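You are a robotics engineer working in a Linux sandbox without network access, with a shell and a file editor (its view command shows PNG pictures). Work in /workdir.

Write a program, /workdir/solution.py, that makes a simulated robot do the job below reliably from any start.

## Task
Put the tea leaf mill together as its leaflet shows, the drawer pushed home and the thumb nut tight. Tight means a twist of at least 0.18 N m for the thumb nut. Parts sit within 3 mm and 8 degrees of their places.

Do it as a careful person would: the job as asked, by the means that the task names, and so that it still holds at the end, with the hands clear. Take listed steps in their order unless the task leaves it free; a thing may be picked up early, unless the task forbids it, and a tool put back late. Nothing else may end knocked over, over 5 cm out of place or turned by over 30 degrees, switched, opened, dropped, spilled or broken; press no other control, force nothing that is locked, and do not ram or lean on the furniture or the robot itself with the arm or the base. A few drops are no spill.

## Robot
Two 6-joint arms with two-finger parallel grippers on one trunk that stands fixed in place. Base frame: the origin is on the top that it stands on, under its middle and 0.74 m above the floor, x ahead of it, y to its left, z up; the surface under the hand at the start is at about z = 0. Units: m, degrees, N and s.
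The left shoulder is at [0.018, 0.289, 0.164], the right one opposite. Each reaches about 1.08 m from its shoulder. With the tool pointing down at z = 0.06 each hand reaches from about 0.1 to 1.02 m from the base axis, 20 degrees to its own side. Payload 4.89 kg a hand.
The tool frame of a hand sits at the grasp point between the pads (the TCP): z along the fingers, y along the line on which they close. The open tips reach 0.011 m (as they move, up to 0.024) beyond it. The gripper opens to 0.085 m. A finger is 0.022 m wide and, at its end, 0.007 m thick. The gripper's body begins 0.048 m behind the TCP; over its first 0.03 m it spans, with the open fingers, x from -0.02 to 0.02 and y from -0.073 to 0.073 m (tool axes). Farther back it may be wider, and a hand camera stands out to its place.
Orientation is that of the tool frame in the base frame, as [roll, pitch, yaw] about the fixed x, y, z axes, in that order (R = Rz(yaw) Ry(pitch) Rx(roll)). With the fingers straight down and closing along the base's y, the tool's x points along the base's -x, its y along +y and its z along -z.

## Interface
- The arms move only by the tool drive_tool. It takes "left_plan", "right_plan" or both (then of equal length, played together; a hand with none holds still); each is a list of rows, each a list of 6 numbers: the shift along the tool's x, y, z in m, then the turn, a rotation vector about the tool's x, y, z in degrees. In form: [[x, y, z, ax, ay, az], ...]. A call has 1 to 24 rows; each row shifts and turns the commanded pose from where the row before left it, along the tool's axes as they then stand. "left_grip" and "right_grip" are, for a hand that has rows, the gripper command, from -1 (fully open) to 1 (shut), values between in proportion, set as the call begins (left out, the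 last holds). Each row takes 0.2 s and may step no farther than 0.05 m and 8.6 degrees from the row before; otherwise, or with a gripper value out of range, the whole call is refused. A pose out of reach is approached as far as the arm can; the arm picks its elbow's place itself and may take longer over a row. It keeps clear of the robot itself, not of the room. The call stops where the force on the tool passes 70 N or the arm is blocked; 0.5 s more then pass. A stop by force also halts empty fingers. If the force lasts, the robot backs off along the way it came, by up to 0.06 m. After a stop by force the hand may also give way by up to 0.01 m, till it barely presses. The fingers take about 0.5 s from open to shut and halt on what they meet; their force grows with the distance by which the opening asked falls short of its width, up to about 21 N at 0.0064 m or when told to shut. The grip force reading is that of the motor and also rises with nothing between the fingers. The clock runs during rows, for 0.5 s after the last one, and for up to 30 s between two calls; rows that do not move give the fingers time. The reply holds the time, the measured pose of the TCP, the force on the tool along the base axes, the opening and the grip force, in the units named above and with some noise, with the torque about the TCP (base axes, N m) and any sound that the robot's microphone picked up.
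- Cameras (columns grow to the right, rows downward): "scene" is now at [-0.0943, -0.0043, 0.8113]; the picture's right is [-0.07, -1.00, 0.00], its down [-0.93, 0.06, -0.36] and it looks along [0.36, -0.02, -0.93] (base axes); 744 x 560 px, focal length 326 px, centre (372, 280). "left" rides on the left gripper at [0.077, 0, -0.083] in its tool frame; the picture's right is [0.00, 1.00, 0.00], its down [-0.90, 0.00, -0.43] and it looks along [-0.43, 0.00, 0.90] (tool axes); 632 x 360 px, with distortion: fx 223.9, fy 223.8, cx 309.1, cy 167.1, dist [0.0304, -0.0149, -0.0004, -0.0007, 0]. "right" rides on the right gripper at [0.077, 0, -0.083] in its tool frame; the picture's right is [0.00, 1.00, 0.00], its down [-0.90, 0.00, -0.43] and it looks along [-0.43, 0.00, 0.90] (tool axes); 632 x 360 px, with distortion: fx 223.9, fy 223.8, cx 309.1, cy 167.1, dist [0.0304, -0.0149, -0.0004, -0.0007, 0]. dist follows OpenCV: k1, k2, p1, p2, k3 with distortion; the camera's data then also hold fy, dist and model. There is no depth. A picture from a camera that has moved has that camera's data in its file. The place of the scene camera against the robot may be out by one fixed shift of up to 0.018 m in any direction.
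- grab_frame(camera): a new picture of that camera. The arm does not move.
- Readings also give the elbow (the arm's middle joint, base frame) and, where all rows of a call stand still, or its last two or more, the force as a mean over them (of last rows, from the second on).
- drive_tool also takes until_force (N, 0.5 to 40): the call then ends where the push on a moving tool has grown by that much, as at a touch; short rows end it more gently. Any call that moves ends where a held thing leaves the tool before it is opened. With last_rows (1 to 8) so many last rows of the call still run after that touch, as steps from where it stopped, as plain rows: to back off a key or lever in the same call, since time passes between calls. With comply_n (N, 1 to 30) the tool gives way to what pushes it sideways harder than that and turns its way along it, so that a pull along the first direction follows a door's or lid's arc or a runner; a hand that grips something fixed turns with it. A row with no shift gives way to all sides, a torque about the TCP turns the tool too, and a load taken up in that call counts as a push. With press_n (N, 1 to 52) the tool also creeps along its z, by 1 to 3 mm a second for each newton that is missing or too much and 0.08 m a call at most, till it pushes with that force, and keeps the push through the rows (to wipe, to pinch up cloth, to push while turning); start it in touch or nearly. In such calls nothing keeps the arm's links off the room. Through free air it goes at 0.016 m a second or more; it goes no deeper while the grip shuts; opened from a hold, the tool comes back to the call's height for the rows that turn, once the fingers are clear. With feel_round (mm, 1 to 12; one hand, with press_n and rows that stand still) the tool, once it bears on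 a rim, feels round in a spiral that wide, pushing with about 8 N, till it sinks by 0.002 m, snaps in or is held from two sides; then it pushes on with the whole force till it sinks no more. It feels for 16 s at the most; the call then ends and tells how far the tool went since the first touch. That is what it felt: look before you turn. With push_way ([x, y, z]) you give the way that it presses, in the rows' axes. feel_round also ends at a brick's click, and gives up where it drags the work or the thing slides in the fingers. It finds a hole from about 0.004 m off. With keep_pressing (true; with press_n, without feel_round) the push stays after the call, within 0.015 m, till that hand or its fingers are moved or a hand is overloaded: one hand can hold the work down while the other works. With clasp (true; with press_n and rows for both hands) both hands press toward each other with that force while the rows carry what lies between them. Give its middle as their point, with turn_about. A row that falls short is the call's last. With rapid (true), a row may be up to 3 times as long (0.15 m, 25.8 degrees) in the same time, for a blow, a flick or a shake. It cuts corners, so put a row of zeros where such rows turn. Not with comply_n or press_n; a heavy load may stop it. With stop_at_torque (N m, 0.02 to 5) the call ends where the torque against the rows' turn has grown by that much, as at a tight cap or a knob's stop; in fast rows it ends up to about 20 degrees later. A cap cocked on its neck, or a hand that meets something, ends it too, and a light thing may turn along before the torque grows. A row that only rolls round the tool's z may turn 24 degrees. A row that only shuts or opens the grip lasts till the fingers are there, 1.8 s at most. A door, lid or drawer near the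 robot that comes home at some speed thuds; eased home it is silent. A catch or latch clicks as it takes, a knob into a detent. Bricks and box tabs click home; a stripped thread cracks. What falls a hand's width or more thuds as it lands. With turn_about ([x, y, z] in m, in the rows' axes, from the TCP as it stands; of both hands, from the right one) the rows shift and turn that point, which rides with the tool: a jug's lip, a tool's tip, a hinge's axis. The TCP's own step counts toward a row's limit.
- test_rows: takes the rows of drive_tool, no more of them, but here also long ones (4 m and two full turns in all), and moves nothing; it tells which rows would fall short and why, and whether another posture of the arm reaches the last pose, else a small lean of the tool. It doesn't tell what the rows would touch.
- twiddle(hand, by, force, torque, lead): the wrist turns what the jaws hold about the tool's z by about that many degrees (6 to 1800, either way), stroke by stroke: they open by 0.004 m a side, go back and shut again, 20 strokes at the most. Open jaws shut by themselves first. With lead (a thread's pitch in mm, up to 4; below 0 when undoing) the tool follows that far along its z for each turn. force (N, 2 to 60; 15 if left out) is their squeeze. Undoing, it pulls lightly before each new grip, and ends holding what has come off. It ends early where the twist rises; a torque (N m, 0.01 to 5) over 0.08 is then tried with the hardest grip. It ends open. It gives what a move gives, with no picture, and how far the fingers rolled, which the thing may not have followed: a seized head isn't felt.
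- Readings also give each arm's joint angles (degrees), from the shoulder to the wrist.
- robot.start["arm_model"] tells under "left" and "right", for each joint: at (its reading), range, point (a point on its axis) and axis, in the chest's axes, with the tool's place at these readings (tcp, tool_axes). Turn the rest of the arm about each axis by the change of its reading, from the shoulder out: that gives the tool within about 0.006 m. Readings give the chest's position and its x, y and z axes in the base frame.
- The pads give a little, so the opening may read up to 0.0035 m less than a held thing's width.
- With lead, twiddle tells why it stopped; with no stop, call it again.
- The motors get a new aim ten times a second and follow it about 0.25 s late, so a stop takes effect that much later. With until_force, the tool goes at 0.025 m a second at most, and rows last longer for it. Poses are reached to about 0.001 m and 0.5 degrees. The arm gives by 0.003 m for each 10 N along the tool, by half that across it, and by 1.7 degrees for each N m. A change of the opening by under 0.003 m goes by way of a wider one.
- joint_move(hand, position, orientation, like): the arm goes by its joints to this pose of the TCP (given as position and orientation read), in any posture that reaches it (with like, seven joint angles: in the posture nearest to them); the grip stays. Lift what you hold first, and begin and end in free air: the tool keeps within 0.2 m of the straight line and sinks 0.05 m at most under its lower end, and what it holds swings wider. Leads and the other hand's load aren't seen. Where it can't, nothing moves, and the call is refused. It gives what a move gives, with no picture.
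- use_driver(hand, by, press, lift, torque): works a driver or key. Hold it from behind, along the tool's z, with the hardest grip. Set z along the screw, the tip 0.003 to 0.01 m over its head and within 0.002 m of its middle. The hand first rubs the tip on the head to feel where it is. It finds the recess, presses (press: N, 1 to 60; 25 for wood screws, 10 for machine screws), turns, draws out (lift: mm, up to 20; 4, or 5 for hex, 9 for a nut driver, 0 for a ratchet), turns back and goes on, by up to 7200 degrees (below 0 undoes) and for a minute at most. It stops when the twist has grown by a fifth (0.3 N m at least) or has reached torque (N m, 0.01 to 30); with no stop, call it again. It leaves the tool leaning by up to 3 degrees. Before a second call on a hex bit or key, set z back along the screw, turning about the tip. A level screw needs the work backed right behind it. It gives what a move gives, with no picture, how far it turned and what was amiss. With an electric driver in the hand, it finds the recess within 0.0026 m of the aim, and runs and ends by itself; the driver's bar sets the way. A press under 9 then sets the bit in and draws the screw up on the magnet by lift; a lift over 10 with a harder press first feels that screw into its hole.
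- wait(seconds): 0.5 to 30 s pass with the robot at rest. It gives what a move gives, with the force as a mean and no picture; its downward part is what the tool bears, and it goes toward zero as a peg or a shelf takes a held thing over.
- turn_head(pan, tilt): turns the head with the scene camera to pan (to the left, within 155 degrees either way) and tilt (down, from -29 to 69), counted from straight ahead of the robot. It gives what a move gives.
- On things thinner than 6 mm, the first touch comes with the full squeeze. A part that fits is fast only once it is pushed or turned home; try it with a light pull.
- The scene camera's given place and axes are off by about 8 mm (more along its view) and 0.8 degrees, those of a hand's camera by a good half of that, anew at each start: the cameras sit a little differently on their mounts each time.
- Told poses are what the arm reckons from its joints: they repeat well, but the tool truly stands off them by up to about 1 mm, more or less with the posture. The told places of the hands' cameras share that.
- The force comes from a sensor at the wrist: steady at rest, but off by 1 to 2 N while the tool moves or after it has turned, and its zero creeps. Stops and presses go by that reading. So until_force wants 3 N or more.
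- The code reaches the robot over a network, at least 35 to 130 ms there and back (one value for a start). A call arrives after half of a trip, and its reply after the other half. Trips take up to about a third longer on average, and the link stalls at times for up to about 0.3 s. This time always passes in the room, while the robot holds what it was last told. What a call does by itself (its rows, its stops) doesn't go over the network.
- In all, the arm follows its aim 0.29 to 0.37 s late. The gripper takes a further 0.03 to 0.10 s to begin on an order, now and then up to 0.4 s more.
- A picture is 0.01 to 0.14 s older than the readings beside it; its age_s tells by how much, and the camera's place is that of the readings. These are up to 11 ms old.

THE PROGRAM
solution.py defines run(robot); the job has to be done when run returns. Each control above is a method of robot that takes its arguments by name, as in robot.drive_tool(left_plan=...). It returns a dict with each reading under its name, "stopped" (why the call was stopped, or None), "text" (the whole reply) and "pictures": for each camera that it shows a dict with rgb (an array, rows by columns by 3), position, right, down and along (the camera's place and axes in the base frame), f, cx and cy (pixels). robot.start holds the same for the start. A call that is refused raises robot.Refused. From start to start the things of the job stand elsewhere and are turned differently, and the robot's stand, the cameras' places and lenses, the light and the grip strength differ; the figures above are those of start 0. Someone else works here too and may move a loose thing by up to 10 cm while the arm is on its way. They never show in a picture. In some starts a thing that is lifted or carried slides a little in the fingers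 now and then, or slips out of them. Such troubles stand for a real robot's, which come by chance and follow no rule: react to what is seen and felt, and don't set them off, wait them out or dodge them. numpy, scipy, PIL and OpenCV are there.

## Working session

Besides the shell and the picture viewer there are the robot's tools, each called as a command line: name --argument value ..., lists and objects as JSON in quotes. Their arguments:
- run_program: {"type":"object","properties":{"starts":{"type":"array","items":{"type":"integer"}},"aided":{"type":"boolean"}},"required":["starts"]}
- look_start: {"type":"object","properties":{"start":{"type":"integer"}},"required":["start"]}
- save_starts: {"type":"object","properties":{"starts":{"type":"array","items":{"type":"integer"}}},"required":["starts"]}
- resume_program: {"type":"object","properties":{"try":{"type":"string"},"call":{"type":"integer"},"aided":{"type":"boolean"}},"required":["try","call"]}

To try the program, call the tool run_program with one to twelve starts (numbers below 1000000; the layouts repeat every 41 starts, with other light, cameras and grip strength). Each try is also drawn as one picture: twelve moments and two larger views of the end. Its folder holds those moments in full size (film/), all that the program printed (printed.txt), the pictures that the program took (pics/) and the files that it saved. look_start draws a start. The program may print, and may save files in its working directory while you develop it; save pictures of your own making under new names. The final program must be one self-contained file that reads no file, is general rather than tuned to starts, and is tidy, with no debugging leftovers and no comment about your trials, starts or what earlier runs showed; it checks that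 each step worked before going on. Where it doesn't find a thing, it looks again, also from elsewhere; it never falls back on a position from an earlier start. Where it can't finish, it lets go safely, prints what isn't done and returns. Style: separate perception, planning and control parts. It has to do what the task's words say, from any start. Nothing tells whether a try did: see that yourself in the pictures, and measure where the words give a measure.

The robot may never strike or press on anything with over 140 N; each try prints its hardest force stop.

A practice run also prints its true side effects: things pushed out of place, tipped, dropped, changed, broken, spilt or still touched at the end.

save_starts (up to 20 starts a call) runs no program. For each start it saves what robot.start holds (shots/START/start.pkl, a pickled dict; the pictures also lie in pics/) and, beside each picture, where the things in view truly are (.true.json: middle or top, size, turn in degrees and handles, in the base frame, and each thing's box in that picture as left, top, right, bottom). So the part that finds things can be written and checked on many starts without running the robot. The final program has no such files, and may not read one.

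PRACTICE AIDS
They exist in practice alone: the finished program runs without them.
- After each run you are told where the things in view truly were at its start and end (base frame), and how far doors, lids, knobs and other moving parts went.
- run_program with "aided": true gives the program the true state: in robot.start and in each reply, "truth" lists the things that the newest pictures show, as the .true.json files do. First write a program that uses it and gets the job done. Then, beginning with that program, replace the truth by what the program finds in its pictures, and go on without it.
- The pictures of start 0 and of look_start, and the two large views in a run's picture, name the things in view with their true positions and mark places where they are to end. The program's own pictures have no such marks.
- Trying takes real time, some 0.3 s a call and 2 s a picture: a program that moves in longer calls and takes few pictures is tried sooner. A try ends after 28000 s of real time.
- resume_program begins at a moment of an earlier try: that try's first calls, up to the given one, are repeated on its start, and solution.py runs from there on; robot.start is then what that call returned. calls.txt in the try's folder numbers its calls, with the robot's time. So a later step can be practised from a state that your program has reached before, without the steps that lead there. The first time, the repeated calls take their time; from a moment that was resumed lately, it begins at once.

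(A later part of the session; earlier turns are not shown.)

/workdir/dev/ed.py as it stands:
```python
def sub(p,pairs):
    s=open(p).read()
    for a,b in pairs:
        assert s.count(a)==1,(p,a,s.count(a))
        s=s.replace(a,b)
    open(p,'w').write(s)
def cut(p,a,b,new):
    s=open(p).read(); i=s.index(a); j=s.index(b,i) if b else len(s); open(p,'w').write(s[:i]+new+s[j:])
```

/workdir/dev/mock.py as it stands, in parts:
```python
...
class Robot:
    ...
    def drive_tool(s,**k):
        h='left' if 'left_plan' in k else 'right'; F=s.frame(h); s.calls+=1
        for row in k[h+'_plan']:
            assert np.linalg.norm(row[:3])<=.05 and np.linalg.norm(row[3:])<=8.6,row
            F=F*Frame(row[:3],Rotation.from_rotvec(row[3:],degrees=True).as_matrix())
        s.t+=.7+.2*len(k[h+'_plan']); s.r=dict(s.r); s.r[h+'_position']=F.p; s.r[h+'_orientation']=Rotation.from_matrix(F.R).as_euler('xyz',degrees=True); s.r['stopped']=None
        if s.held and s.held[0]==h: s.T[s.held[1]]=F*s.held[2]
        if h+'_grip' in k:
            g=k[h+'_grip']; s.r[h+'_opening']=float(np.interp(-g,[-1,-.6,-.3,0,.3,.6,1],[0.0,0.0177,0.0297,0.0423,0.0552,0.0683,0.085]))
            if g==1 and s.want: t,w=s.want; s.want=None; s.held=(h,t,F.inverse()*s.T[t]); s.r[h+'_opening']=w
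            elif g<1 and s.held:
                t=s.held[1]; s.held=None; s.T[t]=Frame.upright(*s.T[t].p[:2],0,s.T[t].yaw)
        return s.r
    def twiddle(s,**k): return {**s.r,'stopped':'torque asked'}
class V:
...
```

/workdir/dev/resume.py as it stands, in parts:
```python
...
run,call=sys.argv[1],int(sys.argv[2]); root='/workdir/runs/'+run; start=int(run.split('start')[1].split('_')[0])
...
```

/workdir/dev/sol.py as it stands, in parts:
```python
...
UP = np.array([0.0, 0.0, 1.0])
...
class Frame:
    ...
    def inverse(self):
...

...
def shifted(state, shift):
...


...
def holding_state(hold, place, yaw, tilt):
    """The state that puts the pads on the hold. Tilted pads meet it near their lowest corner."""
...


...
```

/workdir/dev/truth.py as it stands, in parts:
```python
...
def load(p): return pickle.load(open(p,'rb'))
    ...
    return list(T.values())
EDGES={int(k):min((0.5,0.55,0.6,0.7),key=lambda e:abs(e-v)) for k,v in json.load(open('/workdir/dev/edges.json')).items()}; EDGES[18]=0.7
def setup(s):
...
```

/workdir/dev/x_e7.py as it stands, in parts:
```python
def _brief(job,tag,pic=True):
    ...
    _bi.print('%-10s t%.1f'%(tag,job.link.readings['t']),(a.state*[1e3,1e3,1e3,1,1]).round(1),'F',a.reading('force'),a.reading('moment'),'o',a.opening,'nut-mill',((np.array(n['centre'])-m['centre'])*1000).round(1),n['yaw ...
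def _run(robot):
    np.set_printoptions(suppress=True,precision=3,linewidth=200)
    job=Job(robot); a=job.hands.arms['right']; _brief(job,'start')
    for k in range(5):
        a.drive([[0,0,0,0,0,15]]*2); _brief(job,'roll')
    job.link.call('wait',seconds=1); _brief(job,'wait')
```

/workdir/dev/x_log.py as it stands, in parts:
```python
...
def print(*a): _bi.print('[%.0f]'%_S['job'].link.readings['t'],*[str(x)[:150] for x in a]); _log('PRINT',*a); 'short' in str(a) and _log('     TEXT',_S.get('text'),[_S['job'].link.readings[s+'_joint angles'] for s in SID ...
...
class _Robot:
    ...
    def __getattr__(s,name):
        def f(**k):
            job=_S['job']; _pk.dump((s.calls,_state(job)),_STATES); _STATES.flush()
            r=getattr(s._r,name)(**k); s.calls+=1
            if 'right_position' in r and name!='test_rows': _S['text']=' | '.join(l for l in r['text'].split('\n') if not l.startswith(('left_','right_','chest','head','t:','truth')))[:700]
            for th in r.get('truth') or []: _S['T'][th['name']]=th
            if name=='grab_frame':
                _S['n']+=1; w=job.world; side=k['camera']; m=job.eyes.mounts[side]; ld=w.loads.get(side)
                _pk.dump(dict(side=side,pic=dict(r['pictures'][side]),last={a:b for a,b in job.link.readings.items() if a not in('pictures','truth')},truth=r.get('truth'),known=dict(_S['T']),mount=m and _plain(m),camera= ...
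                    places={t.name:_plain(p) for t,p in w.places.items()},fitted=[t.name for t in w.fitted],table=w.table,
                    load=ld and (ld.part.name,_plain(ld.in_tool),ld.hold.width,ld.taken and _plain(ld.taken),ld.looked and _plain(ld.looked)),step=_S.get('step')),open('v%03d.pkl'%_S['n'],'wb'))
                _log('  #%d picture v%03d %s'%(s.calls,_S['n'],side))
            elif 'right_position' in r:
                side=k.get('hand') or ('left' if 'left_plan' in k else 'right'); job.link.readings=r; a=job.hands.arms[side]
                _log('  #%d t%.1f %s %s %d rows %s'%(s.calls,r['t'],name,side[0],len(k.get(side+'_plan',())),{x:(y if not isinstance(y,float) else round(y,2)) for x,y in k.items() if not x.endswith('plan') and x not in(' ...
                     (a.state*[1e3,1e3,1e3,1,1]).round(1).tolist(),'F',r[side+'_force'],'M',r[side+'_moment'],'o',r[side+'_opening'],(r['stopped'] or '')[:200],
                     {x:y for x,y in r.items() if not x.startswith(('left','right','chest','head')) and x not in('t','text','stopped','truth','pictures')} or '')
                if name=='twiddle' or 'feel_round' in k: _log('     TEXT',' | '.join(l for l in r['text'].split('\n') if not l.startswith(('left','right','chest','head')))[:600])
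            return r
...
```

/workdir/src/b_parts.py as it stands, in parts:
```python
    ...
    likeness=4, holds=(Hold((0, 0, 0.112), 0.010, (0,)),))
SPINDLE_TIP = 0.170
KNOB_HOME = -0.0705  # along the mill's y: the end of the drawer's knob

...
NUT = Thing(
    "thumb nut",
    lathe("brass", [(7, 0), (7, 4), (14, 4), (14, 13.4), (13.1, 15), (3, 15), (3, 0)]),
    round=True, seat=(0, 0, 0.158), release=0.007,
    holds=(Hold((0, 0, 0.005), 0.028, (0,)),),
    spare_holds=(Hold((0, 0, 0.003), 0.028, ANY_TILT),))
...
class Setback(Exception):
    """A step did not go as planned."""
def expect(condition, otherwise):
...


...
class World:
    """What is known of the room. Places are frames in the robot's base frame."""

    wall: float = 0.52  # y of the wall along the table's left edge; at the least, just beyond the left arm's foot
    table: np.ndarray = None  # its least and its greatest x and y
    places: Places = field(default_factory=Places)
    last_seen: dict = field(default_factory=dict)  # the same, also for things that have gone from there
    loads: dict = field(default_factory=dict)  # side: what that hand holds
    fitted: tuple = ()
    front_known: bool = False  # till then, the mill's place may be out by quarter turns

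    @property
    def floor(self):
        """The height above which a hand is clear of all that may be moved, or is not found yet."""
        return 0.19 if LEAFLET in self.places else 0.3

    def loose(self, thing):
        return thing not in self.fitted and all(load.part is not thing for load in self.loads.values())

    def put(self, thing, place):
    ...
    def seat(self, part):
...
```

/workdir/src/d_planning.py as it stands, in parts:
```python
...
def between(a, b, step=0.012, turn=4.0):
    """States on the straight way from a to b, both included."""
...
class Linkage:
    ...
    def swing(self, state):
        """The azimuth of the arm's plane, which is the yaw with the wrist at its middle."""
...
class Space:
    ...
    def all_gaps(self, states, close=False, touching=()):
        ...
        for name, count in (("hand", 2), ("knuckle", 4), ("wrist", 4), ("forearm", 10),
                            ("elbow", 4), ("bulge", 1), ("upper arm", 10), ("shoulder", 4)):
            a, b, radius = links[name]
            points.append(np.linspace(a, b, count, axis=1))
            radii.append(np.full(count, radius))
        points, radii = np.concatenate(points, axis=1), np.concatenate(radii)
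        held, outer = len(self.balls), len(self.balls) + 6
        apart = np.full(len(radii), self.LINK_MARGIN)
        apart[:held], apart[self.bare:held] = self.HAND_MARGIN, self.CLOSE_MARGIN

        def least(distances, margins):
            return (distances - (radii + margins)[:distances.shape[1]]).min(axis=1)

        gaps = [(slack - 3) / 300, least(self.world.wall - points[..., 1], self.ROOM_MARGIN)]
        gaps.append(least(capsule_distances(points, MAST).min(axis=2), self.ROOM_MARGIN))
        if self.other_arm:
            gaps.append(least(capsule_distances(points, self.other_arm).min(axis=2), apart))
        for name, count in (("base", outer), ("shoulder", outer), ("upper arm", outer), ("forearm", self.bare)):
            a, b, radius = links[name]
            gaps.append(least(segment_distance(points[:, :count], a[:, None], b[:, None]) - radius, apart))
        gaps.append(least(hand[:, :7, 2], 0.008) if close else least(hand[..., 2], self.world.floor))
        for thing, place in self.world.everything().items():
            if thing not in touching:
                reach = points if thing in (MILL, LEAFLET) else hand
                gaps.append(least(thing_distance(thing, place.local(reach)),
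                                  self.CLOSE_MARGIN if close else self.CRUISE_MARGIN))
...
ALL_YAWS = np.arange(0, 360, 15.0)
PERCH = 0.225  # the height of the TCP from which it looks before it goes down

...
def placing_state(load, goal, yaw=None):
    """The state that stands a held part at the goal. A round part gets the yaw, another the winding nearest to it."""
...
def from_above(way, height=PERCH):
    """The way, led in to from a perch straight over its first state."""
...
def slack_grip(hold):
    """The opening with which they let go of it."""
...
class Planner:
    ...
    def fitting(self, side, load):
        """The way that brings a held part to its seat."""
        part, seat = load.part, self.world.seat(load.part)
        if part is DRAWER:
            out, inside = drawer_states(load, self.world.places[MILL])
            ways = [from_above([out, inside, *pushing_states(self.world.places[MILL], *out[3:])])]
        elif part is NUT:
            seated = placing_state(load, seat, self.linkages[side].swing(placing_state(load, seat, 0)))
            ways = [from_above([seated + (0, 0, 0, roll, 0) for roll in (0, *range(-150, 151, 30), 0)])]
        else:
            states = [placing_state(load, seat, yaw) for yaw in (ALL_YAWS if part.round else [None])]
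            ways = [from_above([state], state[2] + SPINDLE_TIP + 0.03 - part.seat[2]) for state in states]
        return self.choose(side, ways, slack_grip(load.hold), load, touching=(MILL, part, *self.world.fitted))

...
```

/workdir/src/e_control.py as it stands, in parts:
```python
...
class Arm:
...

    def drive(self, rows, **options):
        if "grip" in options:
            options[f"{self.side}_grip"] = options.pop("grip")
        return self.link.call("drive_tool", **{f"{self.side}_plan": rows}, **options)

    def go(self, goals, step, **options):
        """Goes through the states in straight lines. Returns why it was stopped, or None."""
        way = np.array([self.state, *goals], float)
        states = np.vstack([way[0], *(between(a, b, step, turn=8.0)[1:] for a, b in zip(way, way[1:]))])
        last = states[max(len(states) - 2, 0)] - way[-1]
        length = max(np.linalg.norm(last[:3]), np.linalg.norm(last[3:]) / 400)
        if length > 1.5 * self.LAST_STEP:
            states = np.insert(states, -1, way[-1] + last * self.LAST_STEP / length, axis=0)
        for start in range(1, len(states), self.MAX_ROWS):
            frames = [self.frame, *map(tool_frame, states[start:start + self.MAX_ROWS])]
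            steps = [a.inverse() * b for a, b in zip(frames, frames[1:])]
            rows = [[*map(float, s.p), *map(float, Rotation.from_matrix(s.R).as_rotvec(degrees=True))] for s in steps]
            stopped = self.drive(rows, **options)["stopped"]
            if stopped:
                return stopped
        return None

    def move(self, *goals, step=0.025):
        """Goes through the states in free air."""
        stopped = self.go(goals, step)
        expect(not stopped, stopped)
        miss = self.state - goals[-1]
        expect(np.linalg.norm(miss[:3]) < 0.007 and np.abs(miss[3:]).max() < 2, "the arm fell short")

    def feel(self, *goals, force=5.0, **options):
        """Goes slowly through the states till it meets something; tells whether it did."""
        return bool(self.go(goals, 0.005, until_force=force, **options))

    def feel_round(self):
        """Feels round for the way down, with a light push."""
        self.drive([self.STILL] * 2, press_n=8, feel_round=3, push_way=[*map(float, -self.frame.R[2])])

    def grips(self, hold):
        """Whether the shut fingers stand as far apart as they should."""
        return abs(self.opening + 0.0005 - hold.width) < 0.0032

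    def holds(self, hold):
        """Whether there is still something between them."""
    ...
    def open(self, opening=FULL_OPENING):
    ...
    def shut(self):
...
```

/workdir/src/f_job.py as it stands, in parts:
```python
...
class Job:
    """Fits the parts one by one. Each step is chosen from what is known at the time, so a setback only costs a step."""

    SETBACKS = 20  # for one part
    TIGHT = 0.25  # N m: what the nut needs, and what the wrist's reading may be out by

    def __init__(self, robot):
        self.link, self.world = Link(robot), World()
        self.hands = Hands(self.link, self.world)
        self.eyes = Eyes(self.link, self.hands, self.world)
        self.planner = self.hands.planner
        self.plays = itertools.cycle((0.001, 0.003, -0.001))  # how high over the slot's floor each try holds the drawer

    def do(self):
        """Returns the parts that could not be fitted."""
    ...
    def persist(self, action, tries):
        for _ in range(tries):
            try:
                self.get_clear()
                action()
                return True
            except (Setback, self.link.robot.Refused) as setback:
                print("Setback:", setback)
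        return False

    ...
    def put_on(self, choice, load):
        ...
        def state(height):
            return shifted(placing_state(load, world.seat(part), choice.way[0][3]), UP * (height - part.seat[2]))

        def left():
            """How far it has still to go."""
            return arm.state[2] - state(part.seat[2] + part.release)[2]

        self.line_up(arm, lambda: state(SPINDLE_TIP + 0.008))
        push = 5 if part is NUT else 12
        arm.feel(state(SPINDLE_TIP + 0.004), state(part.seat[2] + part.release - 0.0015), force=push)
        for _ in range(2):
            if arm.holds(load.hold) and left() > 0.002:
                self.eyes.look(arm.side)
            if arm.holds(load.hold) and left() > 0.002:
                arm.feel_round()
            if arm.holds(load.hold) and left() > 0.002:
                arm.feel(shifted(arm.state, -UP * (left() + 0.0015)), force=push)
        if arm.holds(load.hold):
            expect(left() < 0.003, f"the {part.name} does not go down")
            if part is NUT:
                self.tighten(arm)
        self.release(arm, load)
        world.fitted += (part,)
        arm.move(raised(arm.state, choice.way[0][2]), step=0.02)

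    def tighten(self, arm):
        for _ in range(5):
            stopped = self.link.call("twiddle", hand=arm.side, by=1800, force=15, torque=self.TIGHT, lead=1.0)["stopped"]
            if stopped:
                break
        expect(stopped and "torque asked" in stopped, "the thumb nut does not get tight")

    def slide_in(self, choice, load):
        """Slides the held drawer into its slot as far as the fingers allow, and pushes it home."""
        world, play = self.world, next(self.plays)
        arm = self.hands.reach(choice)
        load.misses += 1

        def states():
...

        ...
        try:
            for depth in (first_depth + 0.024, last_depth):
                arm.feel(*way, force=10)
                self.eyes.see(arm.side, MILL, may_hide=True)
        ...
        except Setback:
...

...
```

```bash
cd /workdir && python3 - <<'E'
import sys; sys.path.insert(0,'/workdir/dev')
from ed import *
sub('/workdir/src/b_parts.py',[
("""    front_known: bool = False  # till then, the mill's place may be out by quarter turns
""","""    front_known: bool = False  # till then, the mill's place may be out by quarter turns
    caution: float = 0.0  # how much wider a berth than usual the arms give each other and the mast
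"""),
])
sub('/workdir/src/d_planning.py',[
("""        apart[:held], apart[self.bare:held] = self.HAND_MARGIN, self.CLOSE_MARGIN
""","""        apart[:held], apart[self.bare:held] = self.HAND_MARGIN, self.CLOSE_MARGIN
        apart += self.world.caution
"""),
("""MAST).min(axis=2), self.ROOM_MARGIN))""","""MAST).min(axis=2), self.ROOM_MARGIN + self.world.caution))"""),
("""        for name, count in (("base", outer), ("shoulder", outer), ("upper arm", outer), ("forearm", self.bare)):""",
"""        for name, count in (("base", outer), ("shoulder", outer), ("upper arm", outer), ("bulge", held),
                            ("forearm", self.bare)):"""),
("""            seated = placing_state(load, seat, self.linkages[side].swing(placing_state(load, seat, 0)))
            ways = [from_above([seated + (0, 0, 0, roll, 0) for roll in (0, *range(-150, 151, 30), 0)])]
""","""            middle = self.linkages[side].swing(placing_state(load, seat, 0))
            ways = [from_above([placing_state(load, seat, middle + roll) for roll in np.linspace(STROKE, -STROKE, 11)])]
"""),
("""PERCH = 0.225""","""STROKE = 150.0  # how far to either side of its middle the wrist turns the nut
PERCH = 0.225"""),
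])
cut('/workdir/src/e_control.py',"    def drive(self, rows","    def feel_round",'''    def drive(self, rows, **options):
        """Returns why it was stopped or fell short, or None."""
        if "grip" in options:
            options[f"{self.side}_grip"] = options.pop("grip")
        reply = self.link.call("drive_tool", **{f"{self.side}_plan": rows}, **options)
        return reply["stopped"] or ("the arm fell short" if "out of reach" in reply["text"] else None)

    def go(self, goals, step, **options):
        """Goes through the states in straight lines. Returns why it did not get there, or None."""
        way = np.array([self.state, *goals], float)
        states = np.vstack([way[0], *(between(a, b, step, turn=8.0)[1:] for a, b in zip(way, way[1:]))])
        last = states[max(len(states) - 2, 0)] - way[-1]
        length = max(np.linalg.norm(last[:3]), np.linalg.norm(last[3:]) / 400)
        if length > 1.5 * self.LAST_STEP:
            states = np.insert(states, -1, way[-1] + last * self.LAST_STEP / length, axis=0)
        for start in range(1, len(states), self.MAX_ROWS):
            frames = [self.frame, *map(tool_frame, states[start:start + self.MAX_ROWS])]
            steps = [a.inverse() * b for a, b in zip(frames, frames[1:])]
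            rows = [[*map(float, s.p), *map(float, Rotation.from_matrix(s.R).as_rotvec(degrees=True))] for s in steps]
            if not options and "fall short" in self.link.robot.test_rows(**{f"{self.side}_plan": rows})["text"]:
                return "the arm would fall short"
            stopped = self.drive(rows, **options)
            if stopped:
                return stopped
        return None

    def move(self, *goals, step=0.025):
        """Goes through the states in free air."""
        stopped = self.go(goals, step)
        expect(not stopped, stopped)

    def feel(self, *goals, force=5.0, **options):
        """Goes slowly through the states till it meets something; tells whether it did."""
        return bool(self.go(goals, 0.005, until_force=force, **options))

    def roll(self, yaw, **options):
        """Turns the tool, which points down, about its own axis to this yaw. Returns why it was stopped, or None."""
        turn = self.state[3] - yaw
        count = int(abs(turn) // 20) + 1
        return self.drive([[0.0] * 5 + [float(turn / count)]] * count, **options)

''')
sub('/workdir/src/f_job.py',[
("""        for _ in range(tries):
            try:
""","""        for self.world.caution in itertools.islice(itertools.cycle(self.CAUTIONS), tries):
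            try:
"""),
("""    SETBACKS = 20  # for one part
""","""    SETBACKS = 20  # for one part
    CAUTIONS = (0.0, 0.008, 0.0, 0.016)  # by turns, so that a way that has failed is not just tried again
    GIVE = 1.5  # N: the push from the side that a part gives way to as it goes in
"""),
("""state(part.seat[2] + part.release - 0.0015), force=push)""","""state(part.seat[2] + part.release - 0.0015), force=push, comply_n=self.GIVE)"""),
("""-UP * (left() + 0.0015)), force=push)""","""-UP * (left() + 0.0015)), force=push, comply_n=self.GIVE)"""),
("""                self.tighten(arm)
""","""                self.tighten(arm, load.hold, choice.way[0][3])
"""),
("arm.feel(*way, force=10)","arm.feel(*way, force=10, comply_n=self.GIVE)"),
])
cut('/workdir/src/f_job.py',"    def tighten","    def slide_in",'''    def tighten(self, arm, hold, yaw):
        """Screws the held nut down in long strokes, each from this yaw, and twists it tight once it bears."""
        for _ in range(20):
            if arm.roll(yaw - 2 * STROKE, press_n=4, stop_at_torque=self.SNUG):
                reply = self.link.call("twiddle", hand=arm.side, by=120, force=15, torque=self.TIGHT, lead=1.25)
                if "torque asked" in (reply["stopped"] or ""):
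                    return
            arm.open(slack_grip(hold))
            arm.roll(yaw)
            arm.shut()
            expect(arm.grips(hold), "the thumb nut has come off")
        raise Setback("the thumb nut does not get tight")

''')
sub('/workdir/src/f_job.py',[("""    TIGHT = 0.25  #""","""    SNUG = 0.1  # N m: the nut has begun to bear
    TIGHT = 0.25  #""")])
sub('/workdir/dev/x_log.py',[("            job=_S['job']; _pk.dump","            if name=='test_rows':\n                r=s._r.test_rows(**k); s.calls+=1; _S['text']=r['text']; return r\n            job=_S['job']; _pk.dump")])
sub('/workdir/dev/mock.py',[("    def twiddle(s,**k)","    def test_rows(s,**k): return {'text':''}\n    def twiddle(s,**k)"),("np.linalg.norm(row[3:])<=8.6,row","np.linalg.norm(row[3:])<=(24 if not any(row[:5]) else 8.6),row"),("s.r['stopped']=None","s.r['stopped']='torque' if 'stop_at_torque' in k else None")])
cut('/workdir/dev/x_e7.py',"def _run",None,'''def _run(robot):
    np.set_printoptions(suppress=True,precision=3,linewidth=200)
    job=Job(robot); a=job.hands.arms['right']; _brief(job,'start')
    yaw=a.linkage.swing(a.state)+STROKE
    job.tighten(a,NUT.holds[0],yaw); _brief(job,'tight')
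    a.shut(); _brief(job,'shut')
    for k in range(6):
        a.drive([[0,0,0,0,0,0.5],a.STILL,a.STILL]); _brief(job,'roll')
    a.open(0.044); _brief(job,'open')
''')
E
python3 dev/resume.py 019_start8 271 dev/x_e7.py
```

```text
(no output)
```

resume_program --try "runs/019_start8" --call 271 --aided true

```text
start 8: the program ran to its end; ended at 721 s after 67 calls; force stops 0; side effects: none; picture: runs/028_start8/film.png
truly, at the start (base frame, m): leaf mill base middle [0.155, -0.172, 0.085], turned -101.0 degrees; powder drawer middle [0.417, 0.049, 0.017], turned 47.0 degrees; burr cone middle [0.18, 0.1, 0.013], turned -131.0 degrees; burr ring middle [0.347, 0.21, 0.01], turned 103.0 degrees; copper hopper middle [0.285, -0.334, 0.025], turned -4.0 degrees; hopper lid middle [0.367, -0.472, 0.011], turned 172.0 degrees; mill crank middle [0.333, -0.224, 0.018], turned -119.0 degrees; thumb nut middle [0.195, -0.03, 0.008], turned -46.0 degrees; leaflet middle [0.613, 0.015, 0.133], turned -91.0 degrees
truly, at the end (base frame, m): leaf mill base middle [0.172, -0.176, 0.085], turned -99.0 degrees; powder drawer middle [0.152, -0.173, 0.031], turned -99.0 degrees; copper hopper middle [0.171, -0.176, 0.106], turned -3.0 degrees; hopper lid middle [0.172, -0.176, 0.136], turned 172.0 degrees; mill crank middle [0.165, -0.212, 0.165], turned -101.0 degrees; thumb nut middle [0.172, -0.176, 0.166], turned -70.0 degrees
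start      t547.4 [ 173.5 -176.4  191.9   34.7   -0.1] F [5.3, -1.9, -4.3] [-0.03, -0.06, -0.03] o 0.0273 nut-mill [ 0.  0. 87.] -11.0 0 [0.165, 0.18] mill [0.173, -0.177] -99.0 
tight      t709.5 [ 171.4 -175.7  182.8  156.8    0.3] F [-1.8, 0.2, -0.1] [0.08, -0.14, -0.01] o 0.0413 nut-mill [ 0.  0. 81.] -69.0 0 [0.159, 0.174] mill [0.172, -0.176] -99.0 fingers rolled: 8.0 | strokes: 2 | stopped: the twist at the wrist ros
shut       t711.1 [ 171.4 -175.7  183.   156.8    0.3] F [-2.8, -0.5, 1.2] [0.18, -0.26, -0.04] o 0.0269 nut-mill [ 0.  0. 81.] -69.0 0 [0.159, 0.174] mill [0.172, -0.176] -99.0 : [290.0, -50.0]
roll       t712.5 [ 171.4 -175.7  183.   156.4    0.3] F [-1.5, 0.5, -0.4] [-0.01, -0.12, 0.08] o 0.0269 nut-mill [ 0.  0. 81.] -69.0 0 [0.159, 0.174] mill [0.172, -0.176] -99.0 : [290.0, -50.0]
roll       t713.9 [ 171.4 -175.7  182.9  156.     0.3] F [-0.6, 0.4, -0.1] [0.03, -0.03, 0.08] o 0.0269 nut-mill [ 0.  0. 81.] -69.0 0 [0.159, 0.174] mill [0.172, -0.176] -99.0 : [290.0, -50.0]
roll       t715.4 [ 171.4 -175.7  182.9  155.6    0.3] F [-2.9, -1.0, 1.5] [0.22, -0.23, -0.01] o 0.0269 nut-mill [ 0.  0. 81.] -69.0 0 [0.159, 0.174] mill [0.172, -0.176] -99.0 : [290.0, -50.0]
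roll       t716.8 [ 171.4 -175.7  182.9  155.1    0.3] F [-1.7, 0.3, 0.3] [0.02, -0.13, 0.09] o 0.0269 nut-mill [ 0.  0. 81.] -70.0 0 [0.159, 0.174] mill [0.172, -0.176] -99.0 : [290.0, -50.0]
roll       t718.2 [ 171.4 -175.6  182.9  154.7    0.3] F [-0.3, 1.1, -0.4] [-0.09, -0.03, 0.07] o 0.0269 nut-mill [ 0.  0. 81.] -70.0 0 [0.159, 0.174] mill [0.172, -0.176] -99.0 : [290.0, -50.0]
roll       t719.6 [ 171.4 -175.6  182.9  154.1    0.3] F [-3.3, -0.9, 1.1] [0.19, -0.27, 0.03] o 0.0269 nut-mill [ 0.  0. 81.] -70.0 0 [0.159, 0.174] mill [0.172, -0.176] -99.0 : [290.0, -50.0]
open       t721.1 [ 171.4 -175.6  182.8  153.8    0.3] F [-1.6, 0.4, -0.2] [0.04, -0.09, 0.0] o 0.0444 nut-mill [ 0.  0. 81.] -70.0 0 [0.159, 0.174] mill [0.172, -0.176] -99.0 : [290.0, -50.0]
[721] end; calls 338 pictures 10 real 464 s cpu 1 s
```

```bash
cd /workdir && grep -v picture runs/028_start8/log.txt | sed -E "s/drive_tool //; s/, /,/g; s/'//g; s/the commanded.*//" | cut -c1-250 | head -70
```

```text
>> tighten   
  #273 t549.9 r 8 rows {press_n: 4,stop_at_torque: 0.1} [173.0,-177.1,191.2,-114.9,0.2] F [4.9,-6.1,4.8] M [-0.24,0.24,0.02] o 0.0269  
  #274 t551.6 r 2 rows {right_grip: -0.04} [173.0,-177.1,191.2,-115.0,0.2] F [4.3,-0.2,-0.8] M [-0.13,0.4,-0.01] o 0.0444  
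  #275 t555.6 r 16 rows  [172.2,-175.9,189.5,185.4,0.7] F [-2.1,0.3,-0.4] M [0.04,-0.2,-0.04] o 0.0444  
  #276 t557.1 r 3 rows {right_grip: 1.0} [172.2,-176.5,189.4,185.4,0.7] F [-2.1,-2.5,-0.1] M [0.04,-0.17,-0.02] o 0.0269  
  #277 t561.5 r 16 rows {press_n: 4,stop_at_torque: 0.1} [172.5,-176.9,188.3,-115.1,0.2] F [1.8,-4.1,3.0] M [-0.2,0.15,0.02] o 0.0269  
  #278 t563.4 r 2 rows {right_grip: -0.04} [172.5,-176.9,188.2,-115.2,0.2] F [3.7,-0.1,-0.7] M [-0.14,0.3,0.0] o 0.0444  
  #279 t567.4 r 16 rows  [172.5,-175.9,186.4,185.4,0.6] F [-2.1,0.0,-0.4] M [0.08,-0.18,-0.02] o 0.0444  
  #280 t568.9 r 3 rows {right_grip: 1.0} [172.6,-176.3,186.4,185.4,0.6] F [-1.4,-2.7,0.1] M [0.07,-0.18,0.0] o 0.0269  
  #281 t572.9 r 16 rows {press_n: 4,stop_at_torque: 0.1} [172.7,-176.5,185.3,-115.1,0.1] F [2.6,-1.7,5.0] M [-0.09,0.31,0.02] o 0.0269  
  #282 t574.6 r 2 rows {right_grip: -0.04} [172.7,-176.5,185.2,-115.3,0.1] F [3.8,-0.2,-0.7] M [-0.12,0.34,-0.01] o 0.0441  
  #283 t578.6 r 16 rows  [172.6,-176.0,183.5,185.6,0.6] F [-2.0,-0.1,0.0] M [0.1,-0.18,-0.02] o 0.0441  
  #284 t580.3 r 3 rows {right_grip: 1.0} [172.7,-176.2,183.6,185.6,0.6] F [-1.8,-1.8,0.3] M [0.08,-0.16,-0.02] o 0.0269  
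  #285 t583.9 r 16 rows {press_n: 4,stop_at_torque: 0.1} [172.8,-176.7,182.7,-57.5,-0.5] F [2.8,-0.9,-0.2] M [-0.05,0.21,-0.03] o 0.0269 stopped in row 14 (right hand): the torque grew by the amount asked; 
  #286 t599.4 twiddle r 0 rows {by: 120,force: 15,torque: 0.25,lead: 1.25} [172.6,-176.5,182.3,-57.0,-0.6] F [3.2,-0.1,-0.5] M [-0.09,0.3,-0.02] o 0.0413  {fingers rolled: 120.0,strokes: 2}
     TEXT t: 599.4 | fingers rolled: 120.0 | strokes: 2
  #287 t600.5 r 2 rows {right_grip: -0.04} [172.7,-176.5,182.3,-57.0,-0.6] F [2.9,0.0,-0.5] M [-0.09,0.26,-0.01] o 0.0441  
  #288 t603.9 r 13 rows  [172.5,-175.9,182.2,185.0,0.3] F [-1.7,-0.1,-0.1] M [0.11,-0.14,-0.04] o 0.0441  
  #289 t605.4 r 3 rows {right_grip: 1.0} [172.5,-176.3,182.4,185.0,-0.0] F [-3.2,0.5,0.3] M [-0.01,-0.2,-0.07] o 0.0273  
  #290 t606.9 r 15 rows {press_n: 4,stop_at_torque: 0.1} [172.7,-176.3,182.5,125.7,0.6] F [-1.7,0.1,0.9] M [-0.01,-0.05,-0.11] o 0.0269 stopped in row 5 (right hand): the torque grew by the amount asked; 
  #291 t615.4 twiddle r 0 rows {by: 120,force: 15,torque: 0.25,lead: 1.25} [171.7,-176.3,182.0,8.7,-0.4] F [0.9,0.0,-0.4] M [-0.02,0.06,-0.02] o 0.0413  {fingers rolled: 120.0,strokes: 2}
     TEXT t: 615.4 | fingers rolled: 120.0 | strokes: 2
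  #292 t616.5 r 2 rows {right_grip: -0.04} [171.7,-176.3,182.0,8.7,-0.4] F [0.9,0.0,-0.4] M [-0.01,0.05,-0.03] o 0.0441  
  #293 t619.1 r 9 rows  [172.2,-176.2,182.4,185.4,0.5] F [-2.1,0.0,-0.4] M [0.1,-0.17,-0.04] o 0.0441  
  #294 t620.6 r 3 rows {right_grip: 1.0} [172.0,-176.5,182.8,185.4,0.5] F [-2.3,-1.9,0.3] M [-0.01,-0.17,-0.01] o 0.0273  
  #295 t622.3 r 16 rows {press_n: 4,stop_at_torque: 0.1} [172.1,-176.2,182.5,114.3,0.6] F [-1.4,-0.7,0.1] M [0.11,-0.03,-0.06] o 0.0273 stopped in row 6 (right hand): the torque grew by the amount asked; 
  #296 t630.8 twiddle r 0 rows {by: 120,force: 15,torque: 0.25,lead: 1.25} [172.7,-176.7,182.1,-5.2,-0.2] F [1.4,-0.3,-0.5] M [-0.01,0.13,-0.01] o 0.0413  {fingers rolled: 120.0,strokes: 2}
     TEXT t: 630.8 | fingers rolled: 120.0 | strokes: 2
  #297 t631.9 r 2 rows {right_grip: -0.04} [172.7,-176.7,182.1,-5.2,-0.2] F [1.4,-0.1,-0.4] M [-0.04,0.13,-0.01] o 0.0441  
  #298 t634.6 r 10 rows  [172.6,-176.5,182.0,185.0,-0.1] F [-2.0,0.4,-0.2] M [0.04,-0.14,-0.03] o 0.0441  
  #299 t636.2 r 3 rows {right_grip: 1.0} [172.7,-176.6,182.1,185.0,-0.1] F [-1.1,-0.4,0.2] M [0.12,-0.12,-0.05] o 0.0276  
  #300 t637.8 r 15 rows {press_n: 4,stop_at_torque: 0.1} [172.6,-177.0,182.2,121.4,0.6] F [-1.3,-0.2,0.9] M [0.08,-0.05,-0.06] o 0.0276 stopped in row 5 (right hand): the torque grew by the amount asked; 
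  #301 t645.7 twiddle r 0 rows {by: 120,force: 15,torque: 0.25,lead: 1.25} [172.5,-176.5,181.4,2.9,-0.1] F [1.2,0.0,-0.4] M [-0.04,0.1,-0.03] o 0.0413  {fingers rolled: 120.0,strokes: 2}
     TEXT t: 645.7 | fingers rolled: 120.0 | strokes: 2
  #302 t647.0 r 2 rows {right_grip: -0.04} [172.5,-176.5,181.4,2.9,-0.1] F [1.2,0.0,-0.2] M [-0.04,0.1,-0.03] o 0.0444  
  #303 t649.7 r 10 rows  [172.5,-176.2,181.6,185.3,0.3] F [-1.9,-0.3,-0.3] M [0.14,-0.14,-0.03] o 0.0444  
  #304 t651.5 r 3 rows {right_grip: 1.0} [172.4,-176.5,181.8,185.2,0.1] F [-2.3,0.5,0.1] M [-0.02,-0.16,-0.06] o 0.0273  
  #305 t653.0 r 16 rows {press_n: 4,stop_at_torque: 0.1} [173.0,-176.7,182.3,125.3,0.5] F [-2.9,-1.2,2.2] M [0.08,-0.26,-0.03] o 0.0269 stopped in row 5 (right hand): the torque grew by the amount asked; 
  #306 t660.9 twiddle r 0 rows {by: 120,force: 15,torque: 0.25,lead: 1.25} [171.5,-176.0,182.2,9.9,-0.4] F [1.1,-0.2,-0.6] M [0.0,0.1,0.0] o 0.0413  {fingers rolled: 120.0,strokes: 2}
     TEXT t: 660.9 | fingers rolled: 120.0 | strokes: 2
  #307 t662.0 r 2 rows {right_grip: -0.04} [171.5,-176.0,182.2,9.9,-0.4] F [1.2,-0.2,-0.3] M [0.01,0.12,-0.01] o 0.0441  
  #308 t664.6 r 9 rows  [171.4,-175.8,182.1,185.2,0.3] F [-1.8,0.2,-0.3] M [0.06,-0.14,-0.01] o 0.0441  
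  #309 t666.2 r 3 rows {right_grip: 1.0} [171.4,-176.3,182.1,185.4,0.3] F [-1.3,-2.3,-0.5] M [-0.01,-0.14,0.0] o 0.0273  
  #310 t667.8 r 16 rows {press_n: 4,stop_at_torque: 0.1} [171.9,-175.5,182.5,125.5,0.6] F [-1.8,-1.8,2.3] M [0.14,-0.08,-0.04] o 0.0273 stopped in row 5 (right hand): the torque grew by the amount asked; 
  #311 t675.9 twiddle r 0 rows {by: 120,force: 15,torque: 0.25,lead: 1.25} [173.2,-175.8,182.1,7.4,-0.0] F [1.1,0.3,-0.5] M [-0.07,0.11,-0.02] o 0.0413  {fingers rolled: 120.0,strokes: 2}
     TEXT t: 675.9 | fingers rolled: 120.0 | strokes: 2
  #312 t677.0 r 2 rows {right_grip: -0.04} [173.2,-175.8,182.1,7.4,-0.0] F [1.1,-0.2,-0.5] M [0.0,0.1,-0.01] o 0.0444  
  #313 t679.6 r 9 rows  [173.2,-175.6,181.8,185.0,0.1] F [-1.8,0.2,-0.4] M [0.07,-0.15,-0.02] o 0.0444  
  #314 t681.1 r 3 rows {right_grip: 1.0} [173.2,-175.8,182.0,185.0,0.1] F [-1.7,-1.3,0.4] M [0.09,-0.17,-0.03] o 0.0273  
  #315 t682.7 r 15 rows {press_n: 4,stop_at_torque: 0.1} [172.7,-176.3,182.4,121.9,0.1] F [-1.4,1.3,0.5] M [-0.01,-0.02,-0.06] o 0.0273 stopped in row 5 (right hand): the torque grew by the amount asked; 
  #316 t690.5 twiddle r 0 rows {by: 120,force: 15,torque: 0.25,lead: 1.25} [171.3,-176.9,182.3,2.8,-0.1] F [1.5,-0.1,-0.3] M [0.0,0.13,-0.01] o 0.0413  {fingers rolled: 120.0,strokes: 2}
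     TEXT t: 690.5 | fingers rolled: 120.0 | strokes: 2
  #317 t691.7 r 2 rows {right_grip: -0.04} [171.3,-176.9,182.3,2.8,-0.1] F [1.5,0.0,-0.4] M [-0.02,0.15,-0.01] o 0.0444  
  #318 t694.4 r 10 rows  [171.3,-176.8,182.5,185.1,-0.0] F [-1.7,0.4,-0.3] M [0.05,-0.13,-0.01] o 0.0444  
  #319 t696.0 r 3 rows {right_grip: 1.0} [171.3,-176.1,182.9,185.2,0.2] F [-1.8,0.2,0.1] M [0.07,-0.12,-0.01] o 0.0269  
  #320 t696.9 r 16 rows {press_n: 4,stop_at_torque: 0.1} [171.3,-176.1,182.9,182.5,0.2] F [-1.6,0.6,-0.4] M [0.01,-0.14,-0.16] o 0.0269 stopped in row 2 (right hand): the torque grew by the amount asked; 
  #321 t709.5 twiddle r 0 rows {by: 120,force: 15,torque: 0.25,lead: 1.25} [171.4,-175.7,182.8,156.8,0.3] F [-1.8,0.2,-0.1] M [0.08,-0.14,-0.01] o 0.0413 the twist at the wrist rose to the torque asked for {fingers rolled: 8.0,strokes: 2}
     TEXT t: 709.5 | fingers rolled: 8.0 | strokes: 2 | stopped: the twist at the wrist rose to the torque asked for
  #323 t711.1 r 3 rows {right_grip: 1.0} [171.4,-175.7,183.0,156.8,0.3] F [-2.8,-0.5,1.2] M [0.18,-0.26,-0.04] o 0.0269  
  #325 t712.5 r 3 rows  [171.4,-175.7,183.0,156.4,0.3] F [-1.5,0.5,-0.4] M [-0.01,-0.12,0.08] o 0.0269  
  #327 t713.9 r 3 rows  [171.4,-175.7,182.9,156.0,0.3] F [-0.6,0.4,-0.1] M [0.03,-0.03,0.08] o 0.0269  
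  #329 t715.4 r 3 rows  [171.4,-175.7,182.9,155.6,0.3] F [-2.9,-1.0,1.5] M [0.22,-0.23,-0.01] o 0.0269  
  #331 t716.8 r 3 rows  [171.4,-175.7,182.9,155.1,0.3] F [-1.7,0.3,0.3] M [0.02,-0.13,0.09] o 0.0269  
  #333 t718.2 r 3 rows  [171.4,-175.6,182.9,154.7,0.3] F [-0.3,1.1,-0.4] M [-0.09,-0.03,0.07] o 0.0269  
  #335 t719.6 r 3 rows  [171.4,-175.6,182.9,154.1,0.3] F [-3.3,-0.9,1.1] M [0.19,-0.27,0.03] o 0.0269  
  #337 t721.1 r 2 rows {right_grip: -0.04} [171.4,-175.6,182.8,153.8,0.3] F [-1.6,0.4,-0.2] M [0.04,-0.09,0.0] o 0.0444  
```

```bash
cd /workdir && python3 - <<'E'
import sys; sys.path.insert(0,'/workdir/dev')
from ed import *
cut('/workdir/src/e_control.py',"    def roll(self","    def feel_round",'''    def roll(self, yaw, lead=0.0, **options):
        """Turns the tool about its own axis to this yaw, as on a thread of this lead. Returns why it was stopped, or None."""
        turn = float(self.state[3] - yaw)
        count = int(abs(turn) // 20) + 1
        return self.drive([[0.0, 0.0, lead * turn / 360, 0.0, 0.0, 0.0], *[[0.0] * 5 + [turn / count]] * count], **options)

''')
cut('/workdir/src/f_job.py',"    def tighten","    def slide_in",'''    def tighten(self, arm, hold, yaw):
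        """Screws the held nut down in long strokes, each from this yaw, and twists it tight once it bears."""
        again = shifted(holding_state(hold, self.world.seat(NUT), yaw, 0), UP * 0.001)
        for _ in range(15):
            if arm.roll(yaw - 2 * STROKE, THREAD_LEAD, stop_at_torque=self.SNUG):
                reply = self.link.call("twiddle", hand=arm.side, by=90, force=15, torque=self.TIGHT, lead=1000 * THREAD_LEAD)
                if "torque asked" in (reply["stopped"] or ""):
                    return
            arm.open(slack_grip(hold))
            arm.roll(yaw)
            arm.move(again)
            arm.shut()
            expect(arm.grips(hold), "the thumb nut has come off")
        raise Setback("the thumb nut does not get tight")

''')
sub('/workdir/src/b_parts.py',[("SPINDLE_TIP = 0.170\n","SPINDLE_TIP, THREAD_LEAD = 0.170, 0.00125\n")])
sub('/workdir/dev/x_e7.py',[("""    for k in range(6):
        a.drive([[0,0,0,0,0,0.5],a.STILL,a.STILL]); _brief(job,'roll')""","""    for tq in (0.12,0.16,0.2,0.25,0.3):
        a.drive([[0,0,0,0,0,0.5]]*24,stop_at_torque=tq); _brief(job,'roll%g'%tq); a.open(0.044); a.shut()""")])
E
python3 dev/resume.py 019_start8 271 dev/x_e7.py
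```

```text
(no output)
```

resume_program --try "runs/019_start8" --call 271 --aided true

```text
start 8: the program ran to its end; ended at 691 s after 70 calls; force stops 0; side effects: none; picture: runs/029_start8/film.png
truly, at the start (base frame, m): leaf mill base middle [0.155, -0.172, 0.085], turned -101.0 degrees; powder drawer middle [0.417, 0.049, 0.017], turned 47.0 degrees; burr cone middle [0.18, 0.1, 0.013], turned -131.0 degrees; burr ring middle [0.347, 0.21, 0.01], turned 103.0 degrees; copper hopper middle [0.285, -0.334, 0.025], turned -4.0 degrees; hopper lid middle [0.367, -0.472, 0.011], turned 172.0 degrees; mill crank middle [0.333, -0.224, 0.018], turned -119.0 degrees; thumb nut middle [0.195, -0.03, 0.008], turned -46.0 degrees; leaflet middle [0.613, 0.015, 0.133], turned -91.0 degrees
truly, at the end (base frame, m): leaf mill base middle [0.171, -0.177, 0.085], turned -99.0 degrees; powder drawer middle [0.151, -0.173, 0.031], turned -99.0 degrees; copper hopper middle [0.17, -0.177, 0.106], turned -4.0 degrees; hopper lid middle [0.171, -0.177, 0.136], turned 172.0 degrees; mill crank middle [0.161, -0.212, 0.165], turned -106.0 degrees; thumb nut middle [0.171, -0.177, 0.166], turned -77.0 degrees
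start      t547.4 [ 173.5 -176.4  191.9   34.7   -0.1] F [5.3, -1.9, -4.3] [-0.03, -0.06, -0.03] o 0.0273 nut-mill [ 0.  0. 87.] -11.0 0 [0.165, 0.18] mill [0.173, -0.177] -99.0 
tight      t660.9 [ 171.4 -176.9  187.3  -54.3   -0. ] F [4.6, -0.2, -0.2] [-0.17, 0.38, 0.04] o 0.0416 nut-mill [ 0.  0. 81.] -69.0 0 [0.159, 0.174] mill [0.171, -0.177] -99.0 fingers rolled: 62.0 | strokes: 2 | stopped: the twist at the wrist ro
shut       t662.5 [ 171.4 -176.8  187.4  -54.2   -0. ] F [4.6, -0.1, 0.3] [-0.14, 0.36, 0.03] o 0.0273 nut-mill [ 0.  0. 81.] -69.0 0 [0.159, 0.174] mill [0.171, -0.177] -99.0 : [80.0, -260.0]
roll0.12   t663.8 [ 171.4 -176.8  187.4  -54.5   -0. ] F [0.2, 0.4, -0.1] [-0.02, 0.01, -0.08] o 0.0273 nut-mill [ 0.  0. 81.] -69.0 0 [0.159, 0.174] mill [0.171, -0.177] -99.0 : [80.0, -260.0] | stopped in row 3 (right hand): the torque grew by t
roll0.16   t667.9 [ 171.4 -176.8  187.5  -54.9   -0. ] F [-0.2, 0.2, 0.8] [0.01, -0.05, -0.1] o 0.0273 nut-mill [ 0.  0. 81.] -69.0 0 [0.159, 0.174] mill [0.171, -0.177] -99.0 : [80.0, -260.0] | stopped in row 4 (right hand): the torque grew by t
roll0.2    t672.2 [ 171.3 -176.8  187.5  -55.5    0. ] F [-0.3, 0.4, -0.4] [-0.02, -0.02, -0.11] o 0.0273 nut-mill [ 0.  0. 81.] -69.0 0 [0.159, 0.174] mill [0.171, -0.177] -99.0 : [80.0, -260.0] | stopped in row 4 (right hand): the torque grew by t
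roll0.25   t677.7 [ 171.2 -176.7  187.6  -56.9   -0. ] F [0.1, 0.9, -0.5] [-0.07, 0.02, -0.06] o 0.0273 nut-mill [ 0.  0. 81.] -70.0 0 [0.159, 0.174] mill [0.171, -0.177] -99.0 : [80.0, -260.0] | stopped in row 6 (right hand): the torque grew by t
roll0.3    t687.1 [ 171.2 -176.6  187.7  -64.     0.1] F [0.1, 0.0, -0.3] [-0.01, 0.03, 0.0] o 0.0273 nut-mill [ 0.  0. 81.] -77.0 0 [0.159, 0.174] mill [0.171, -0.177] -99.0 : [70.0, -270.0] | stopped in row 18 (right hand): the torque grew by 
open       t691.4 [ 171.2 -176.6  187.8  -63.9    0.1] F [0.3, 0.1, -0.2] [-0.02, 0.05, 0.03] o 0.0444 nut-mill [ 0.  0. 81.] -77.0 0 [0.159, 0.174] mill [0.171, -0.177] -99.0 : [70.0, -270.0]
[691] end; calls 341 pictures 9 real 373 s cpu 1 s
```

```bash
cd /workdir && grep -v "picture\|grip" runs/029_start8/log.txt | sed -E "s/drive_tool //; s/, /,/g; s/'//g; s/the commanded.*//" | cut -c1-200 | head -36
```

```text
>> tighten   
  #273 t550.2 r 9 rows {stop_at_torque: 0.1} [172.8,-176.9,191.5,-114.9,0.3] F [3.2,-3.5,-2.4] M [-0.16,0.27,0.05] o 0.0269  
  #275 t555.6 r 17 rows  [172.8,-175.6,191.9,185.2,0.6] F [-2.7,0.2,-0.1] M [0.04,-0.27,-0.03] o 0.0444  
  #277 t556.9 r 2 rows  [171.2,-177.1,188.0,185.1,0.2] F [-2.4,0.2,0.2] M [0.08,-0.19,0.0] o 0.0444  
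  #279 t564.3 r 16 rows {stop_at_torque: 0.1} [171.3,-178.4,187.2,-114.8,0.4] F [5.0,-7.8,3.7] M [-0.43,0.57,0.05] o 0.0269  
  #281 t570.4 r 17 rows  [170.8,-177.2,186.4,185.4,0.1] F [-0.1,0.1,-0.1] M [-0.05,-0.03,0.01] o 0.0441  
  #283 t571.4 r 1 rows  [172.4,-176.4,187.3,184.8,0.1] F [-0.4,0.2,0.0] M [-0.05,-0.1,0.04] o 0.0441  
  #285 t577.7 r 16 rows {stop_at_torque: 0.1} [172.1,-176.8,186.5,-114.7,-0.1] F [4.9,-4.4,0.0] M [-0.22,0.52,0.02] o 0.0269  
  #287 t583.4 r 16 rows  [171.9,-176.1,186.8,185.0,0.1] F [0.0,-0.2,-0.3] M [0.04,-0.01,-0.02] o 0.0444  
  #289 t584.5 r 1 rows  [172.1,-176.4,187.6,184.9,0.1] F [0.2,0.1,0.0] M [-0.01,0.01,-0.01] o 0.0441  
  #291 t592.3 r 17 rows {stop_at_torque: 0.1} [171.5,-176.7,186.8,-114.9,-0.0] F [6.6,-0.3,-0.5] M [-0.24,0.58,0.06] o 0.0269  
  #293 t597.8 r 17 rows  [171.9,-176.6,186.4,185.3,-0.2] F [0.2,0.0,-0.1] M [0.01,0.01,0.03] o 0.0444  
  #295 t598.8 r 1 rows  [171.9,-176.6,187.3,184.7,0.1] F [0.1,0.2,0.3] M [-0.03,0.0,0.0] o 0.0444  
  #297 t605.1 r 16 rows {stop_at_torque: 0.1} [171.8,-176.6,186.7,-114.8,0.2] F [6.4,-0.4,-0.6] M [-0.17,0.52,0.03] o 0.0273  
  #299 t610.6 r 17 rows  [171.7,-176.3,187.0,185.3,0.0] F [-0.2,-0.2,-0.1] M [0.04,-0.03,-0.02] o 0.0444  
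  #301 t611.6 r 1 rows  [171.7,-176.3,186.9,185.2,-0.0] F [-0.3,-0.4,-0.2] M [0.06,-0.03,-0.02] o 0.0444  
  #303 t617.8 r 17 rows {stop_at_torque: 0.1} [171.5,-176.9,186.7,-115.0,-0.1] F [5.6,-0.1,-0.5] M [-0.2,0.46,0.05] o 0.0273  
  #305 t623.3 r 17 rows  [171.9,-176.8,186.2,185.2,0.0] F [-0.2,0.5,0.0] M [-0.08,-0.03,0.0] o 0.0444  
  #307 t624.3 r 1 rows  [171.8,-176.8,187.2,185.0,-0.0] F [0.0,0.3,0.1] M [-0.05,0.01,-0.02] o 0.0444  
  #309 t631.8 r 16 rows {stop_at_torque: 0.1} [171.2,-176.7,186.9,-114.9,-0.2] F [5.5,-1.1,0.4] M [-0.17,0.42,0.05] o 0.0273  
  #311 t637.2 r 17 rows  [171.0,-176.4,186.4,185.4,0.3] F [0.0,-0.4,0.0] M [0.06,0.01,0.02] o 0.0444  
  #313 t638.3 r 1 rows  [172.4,-176.7,188.1,184.8,-0.2] F [0.1,-0.1,0.0] M [0.01,0.01,0.0] o 0.0444  
  #315 t643.4 r 16 rows {stop_at_torque: 0.1} [170.6,-176.2,187.5,-26.7,-0.1] F [4.2,0.0,0.6] M [-0.17,0.36,-0.03] o 0.0273 stopped in row 14 (right hand): the torque grew by the amount asked; 
  #316 t660.9 twiddle r 0 rows {by: 90,force: 15,torque: 0.25,lead: 1.25} [171.4,-176.9,187.3,-54.3,-0.0] F [4.6,-0.2,-0.2] M [-0.17,0.38,0.04] o 0.0416 the twist at the wrist rose to the torque asked
     TEXT t: 660.9 | fingers rolled: 62.0 | strokes: 2 | stopped: the twist at the wrist rose to the torque asked for
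  #320 t663.8 r 24 rows {stop_at_torque: 0.12} [171.4,-176.8,187.4,-54.5,-0.0] F [0.2,0.4,-0.1] M [-0.02,0.01,-0.08] o 0.0273 stopped in row 3 (right hand): the torque grew by the amount asked; 
  #324 t667.9 r 24 rows {stop_at_torque: 0.16} [171.4,-176.8,187.5,-54.9,-0.0] F [-0.2,0.2,0.8] M [0.01,-0.05,-0.1] o 0.0273 stopped in row 4 (right hand): the torque grew by the amount asked; 
  #328 t672.2 r 24 rows {stop_at_torque: 0.2} [171.3,-176.8,187.5,-55.5,0.0] F [-0.3,0.4,-0.4] M [-0.02,-0.02,-0.11] o 0.0273 stopped in row 4 (right hand): the torque grew by the amount asked; 
  #332 t677.7 r 24 rows {stop_at_torque: 0.25} [171.2,-176.7,187.6,-56.9,-0.0] F [0.1,0.9,-0.5] M [-0.07,0.02,-0.06] o 0.0273 stopped in row 6 (right hand): the torque grew by the amount asked; 
  #336 t687.1 r 24 rows {stop_at_torque: 0.3} [171.2,-176.6,187.7,-64.0,0.1] F [0.1,0.0,-0.3] M [-0.01,0.03,0.0] o 0.0273 stopped in row 18 (right hand): the torque grew by the amount asked; 
```

```bash
cd /workdir && python3 - <<'E'
import pickle,glob
for r in('019_start38','018_start17','028_start8','029_start8'):
    o=[]
    for f in sorted(glob.glob(f'runs/{r}/v*.pkl'))[-14:]:
        d=pickle.load(open(f,'rb')); T={t['name']:t for t in d['truth'] or []}
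        if 'mill crank' in T and 'leaf mill base' in T: o.append('%s %s:%d/%d z%.3f'%(f[-7:-4],d['step'],T['mill crank']['yaw']-T['leaf mill base']['yaw'],T['mill crank']['tilt'],T['mill crank']['centre'][2]))
    print(r,' | '.join(o))
E
```

```text
019_start38 099 check:-340/0 z0.018 | 100 take:-340/0 z0.018 | 101 take:-340/0 z0.018 | 102 take:-340/0 z0.018 | 103 put_on:0/0 z0.218 | 104 put_on:0/3 z0.193 | 105 check:1/8 z0.162 | 106 take:1/8 z0.162 | 107 take:1/8 z0.162 | 108 take:1/8 z0.162 | 109 put_on:1/8 z0.162 | 110 put_on:1/8 z0.162 | 111 check:-2/0 z0.165 | 112 check:-2/0 z0.165
018_start17 080 take:-11/0 z0.018 | 081 put_on:1/0 z0.218 | 082 put_on:1/2 z0.195 | 083 put_on:0/2 z0.197 | 084 put_on:0/2 z0.193 | 085 check:0/8 z0.162 | 086 take:0/8 z0.162 | 087 take:0/8 z0.162 | 088 take:0/8 z0.162 | 089 put_on:0/8 z0.162 | 090 put_on:0/8 z0.162 | 091 put_on:0/8 z0.162 | 092 check:-2/0 z0.165 | 093 check:-2/0 z0.165
028_start8 001 None:0/8 z0.162 | 002 tighten:-1/0 z0.165 | 003 tighten:-1/0 z0.165 | 004 tighten:-1/0 z0.165 | 005 tighten:-1/0 z0.165 | 006 tighten:-1/0 z0.165 | 007 tighten:-1/0 z0.165 | 008 tighten:-2/0 z0.165 | 009 tighten:-2/0 z0.165 | 010 tighten:-2/0 z0.165
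029_start8 001 None:0/8 z0.162 | 002 tighten:-4/0 z0.165 | 003 tighten:-4/0 z0.165 | 004 tighten:-4/0 z0.165 | 005 tighten:-4/0 z0.165 | 006 tighten:-4/0 z0.165 | 007 tighten:-5/0 z0.165 | 008 tighten:-7/0 z0.165 | 009 tighten:-7/0 z0.165
```

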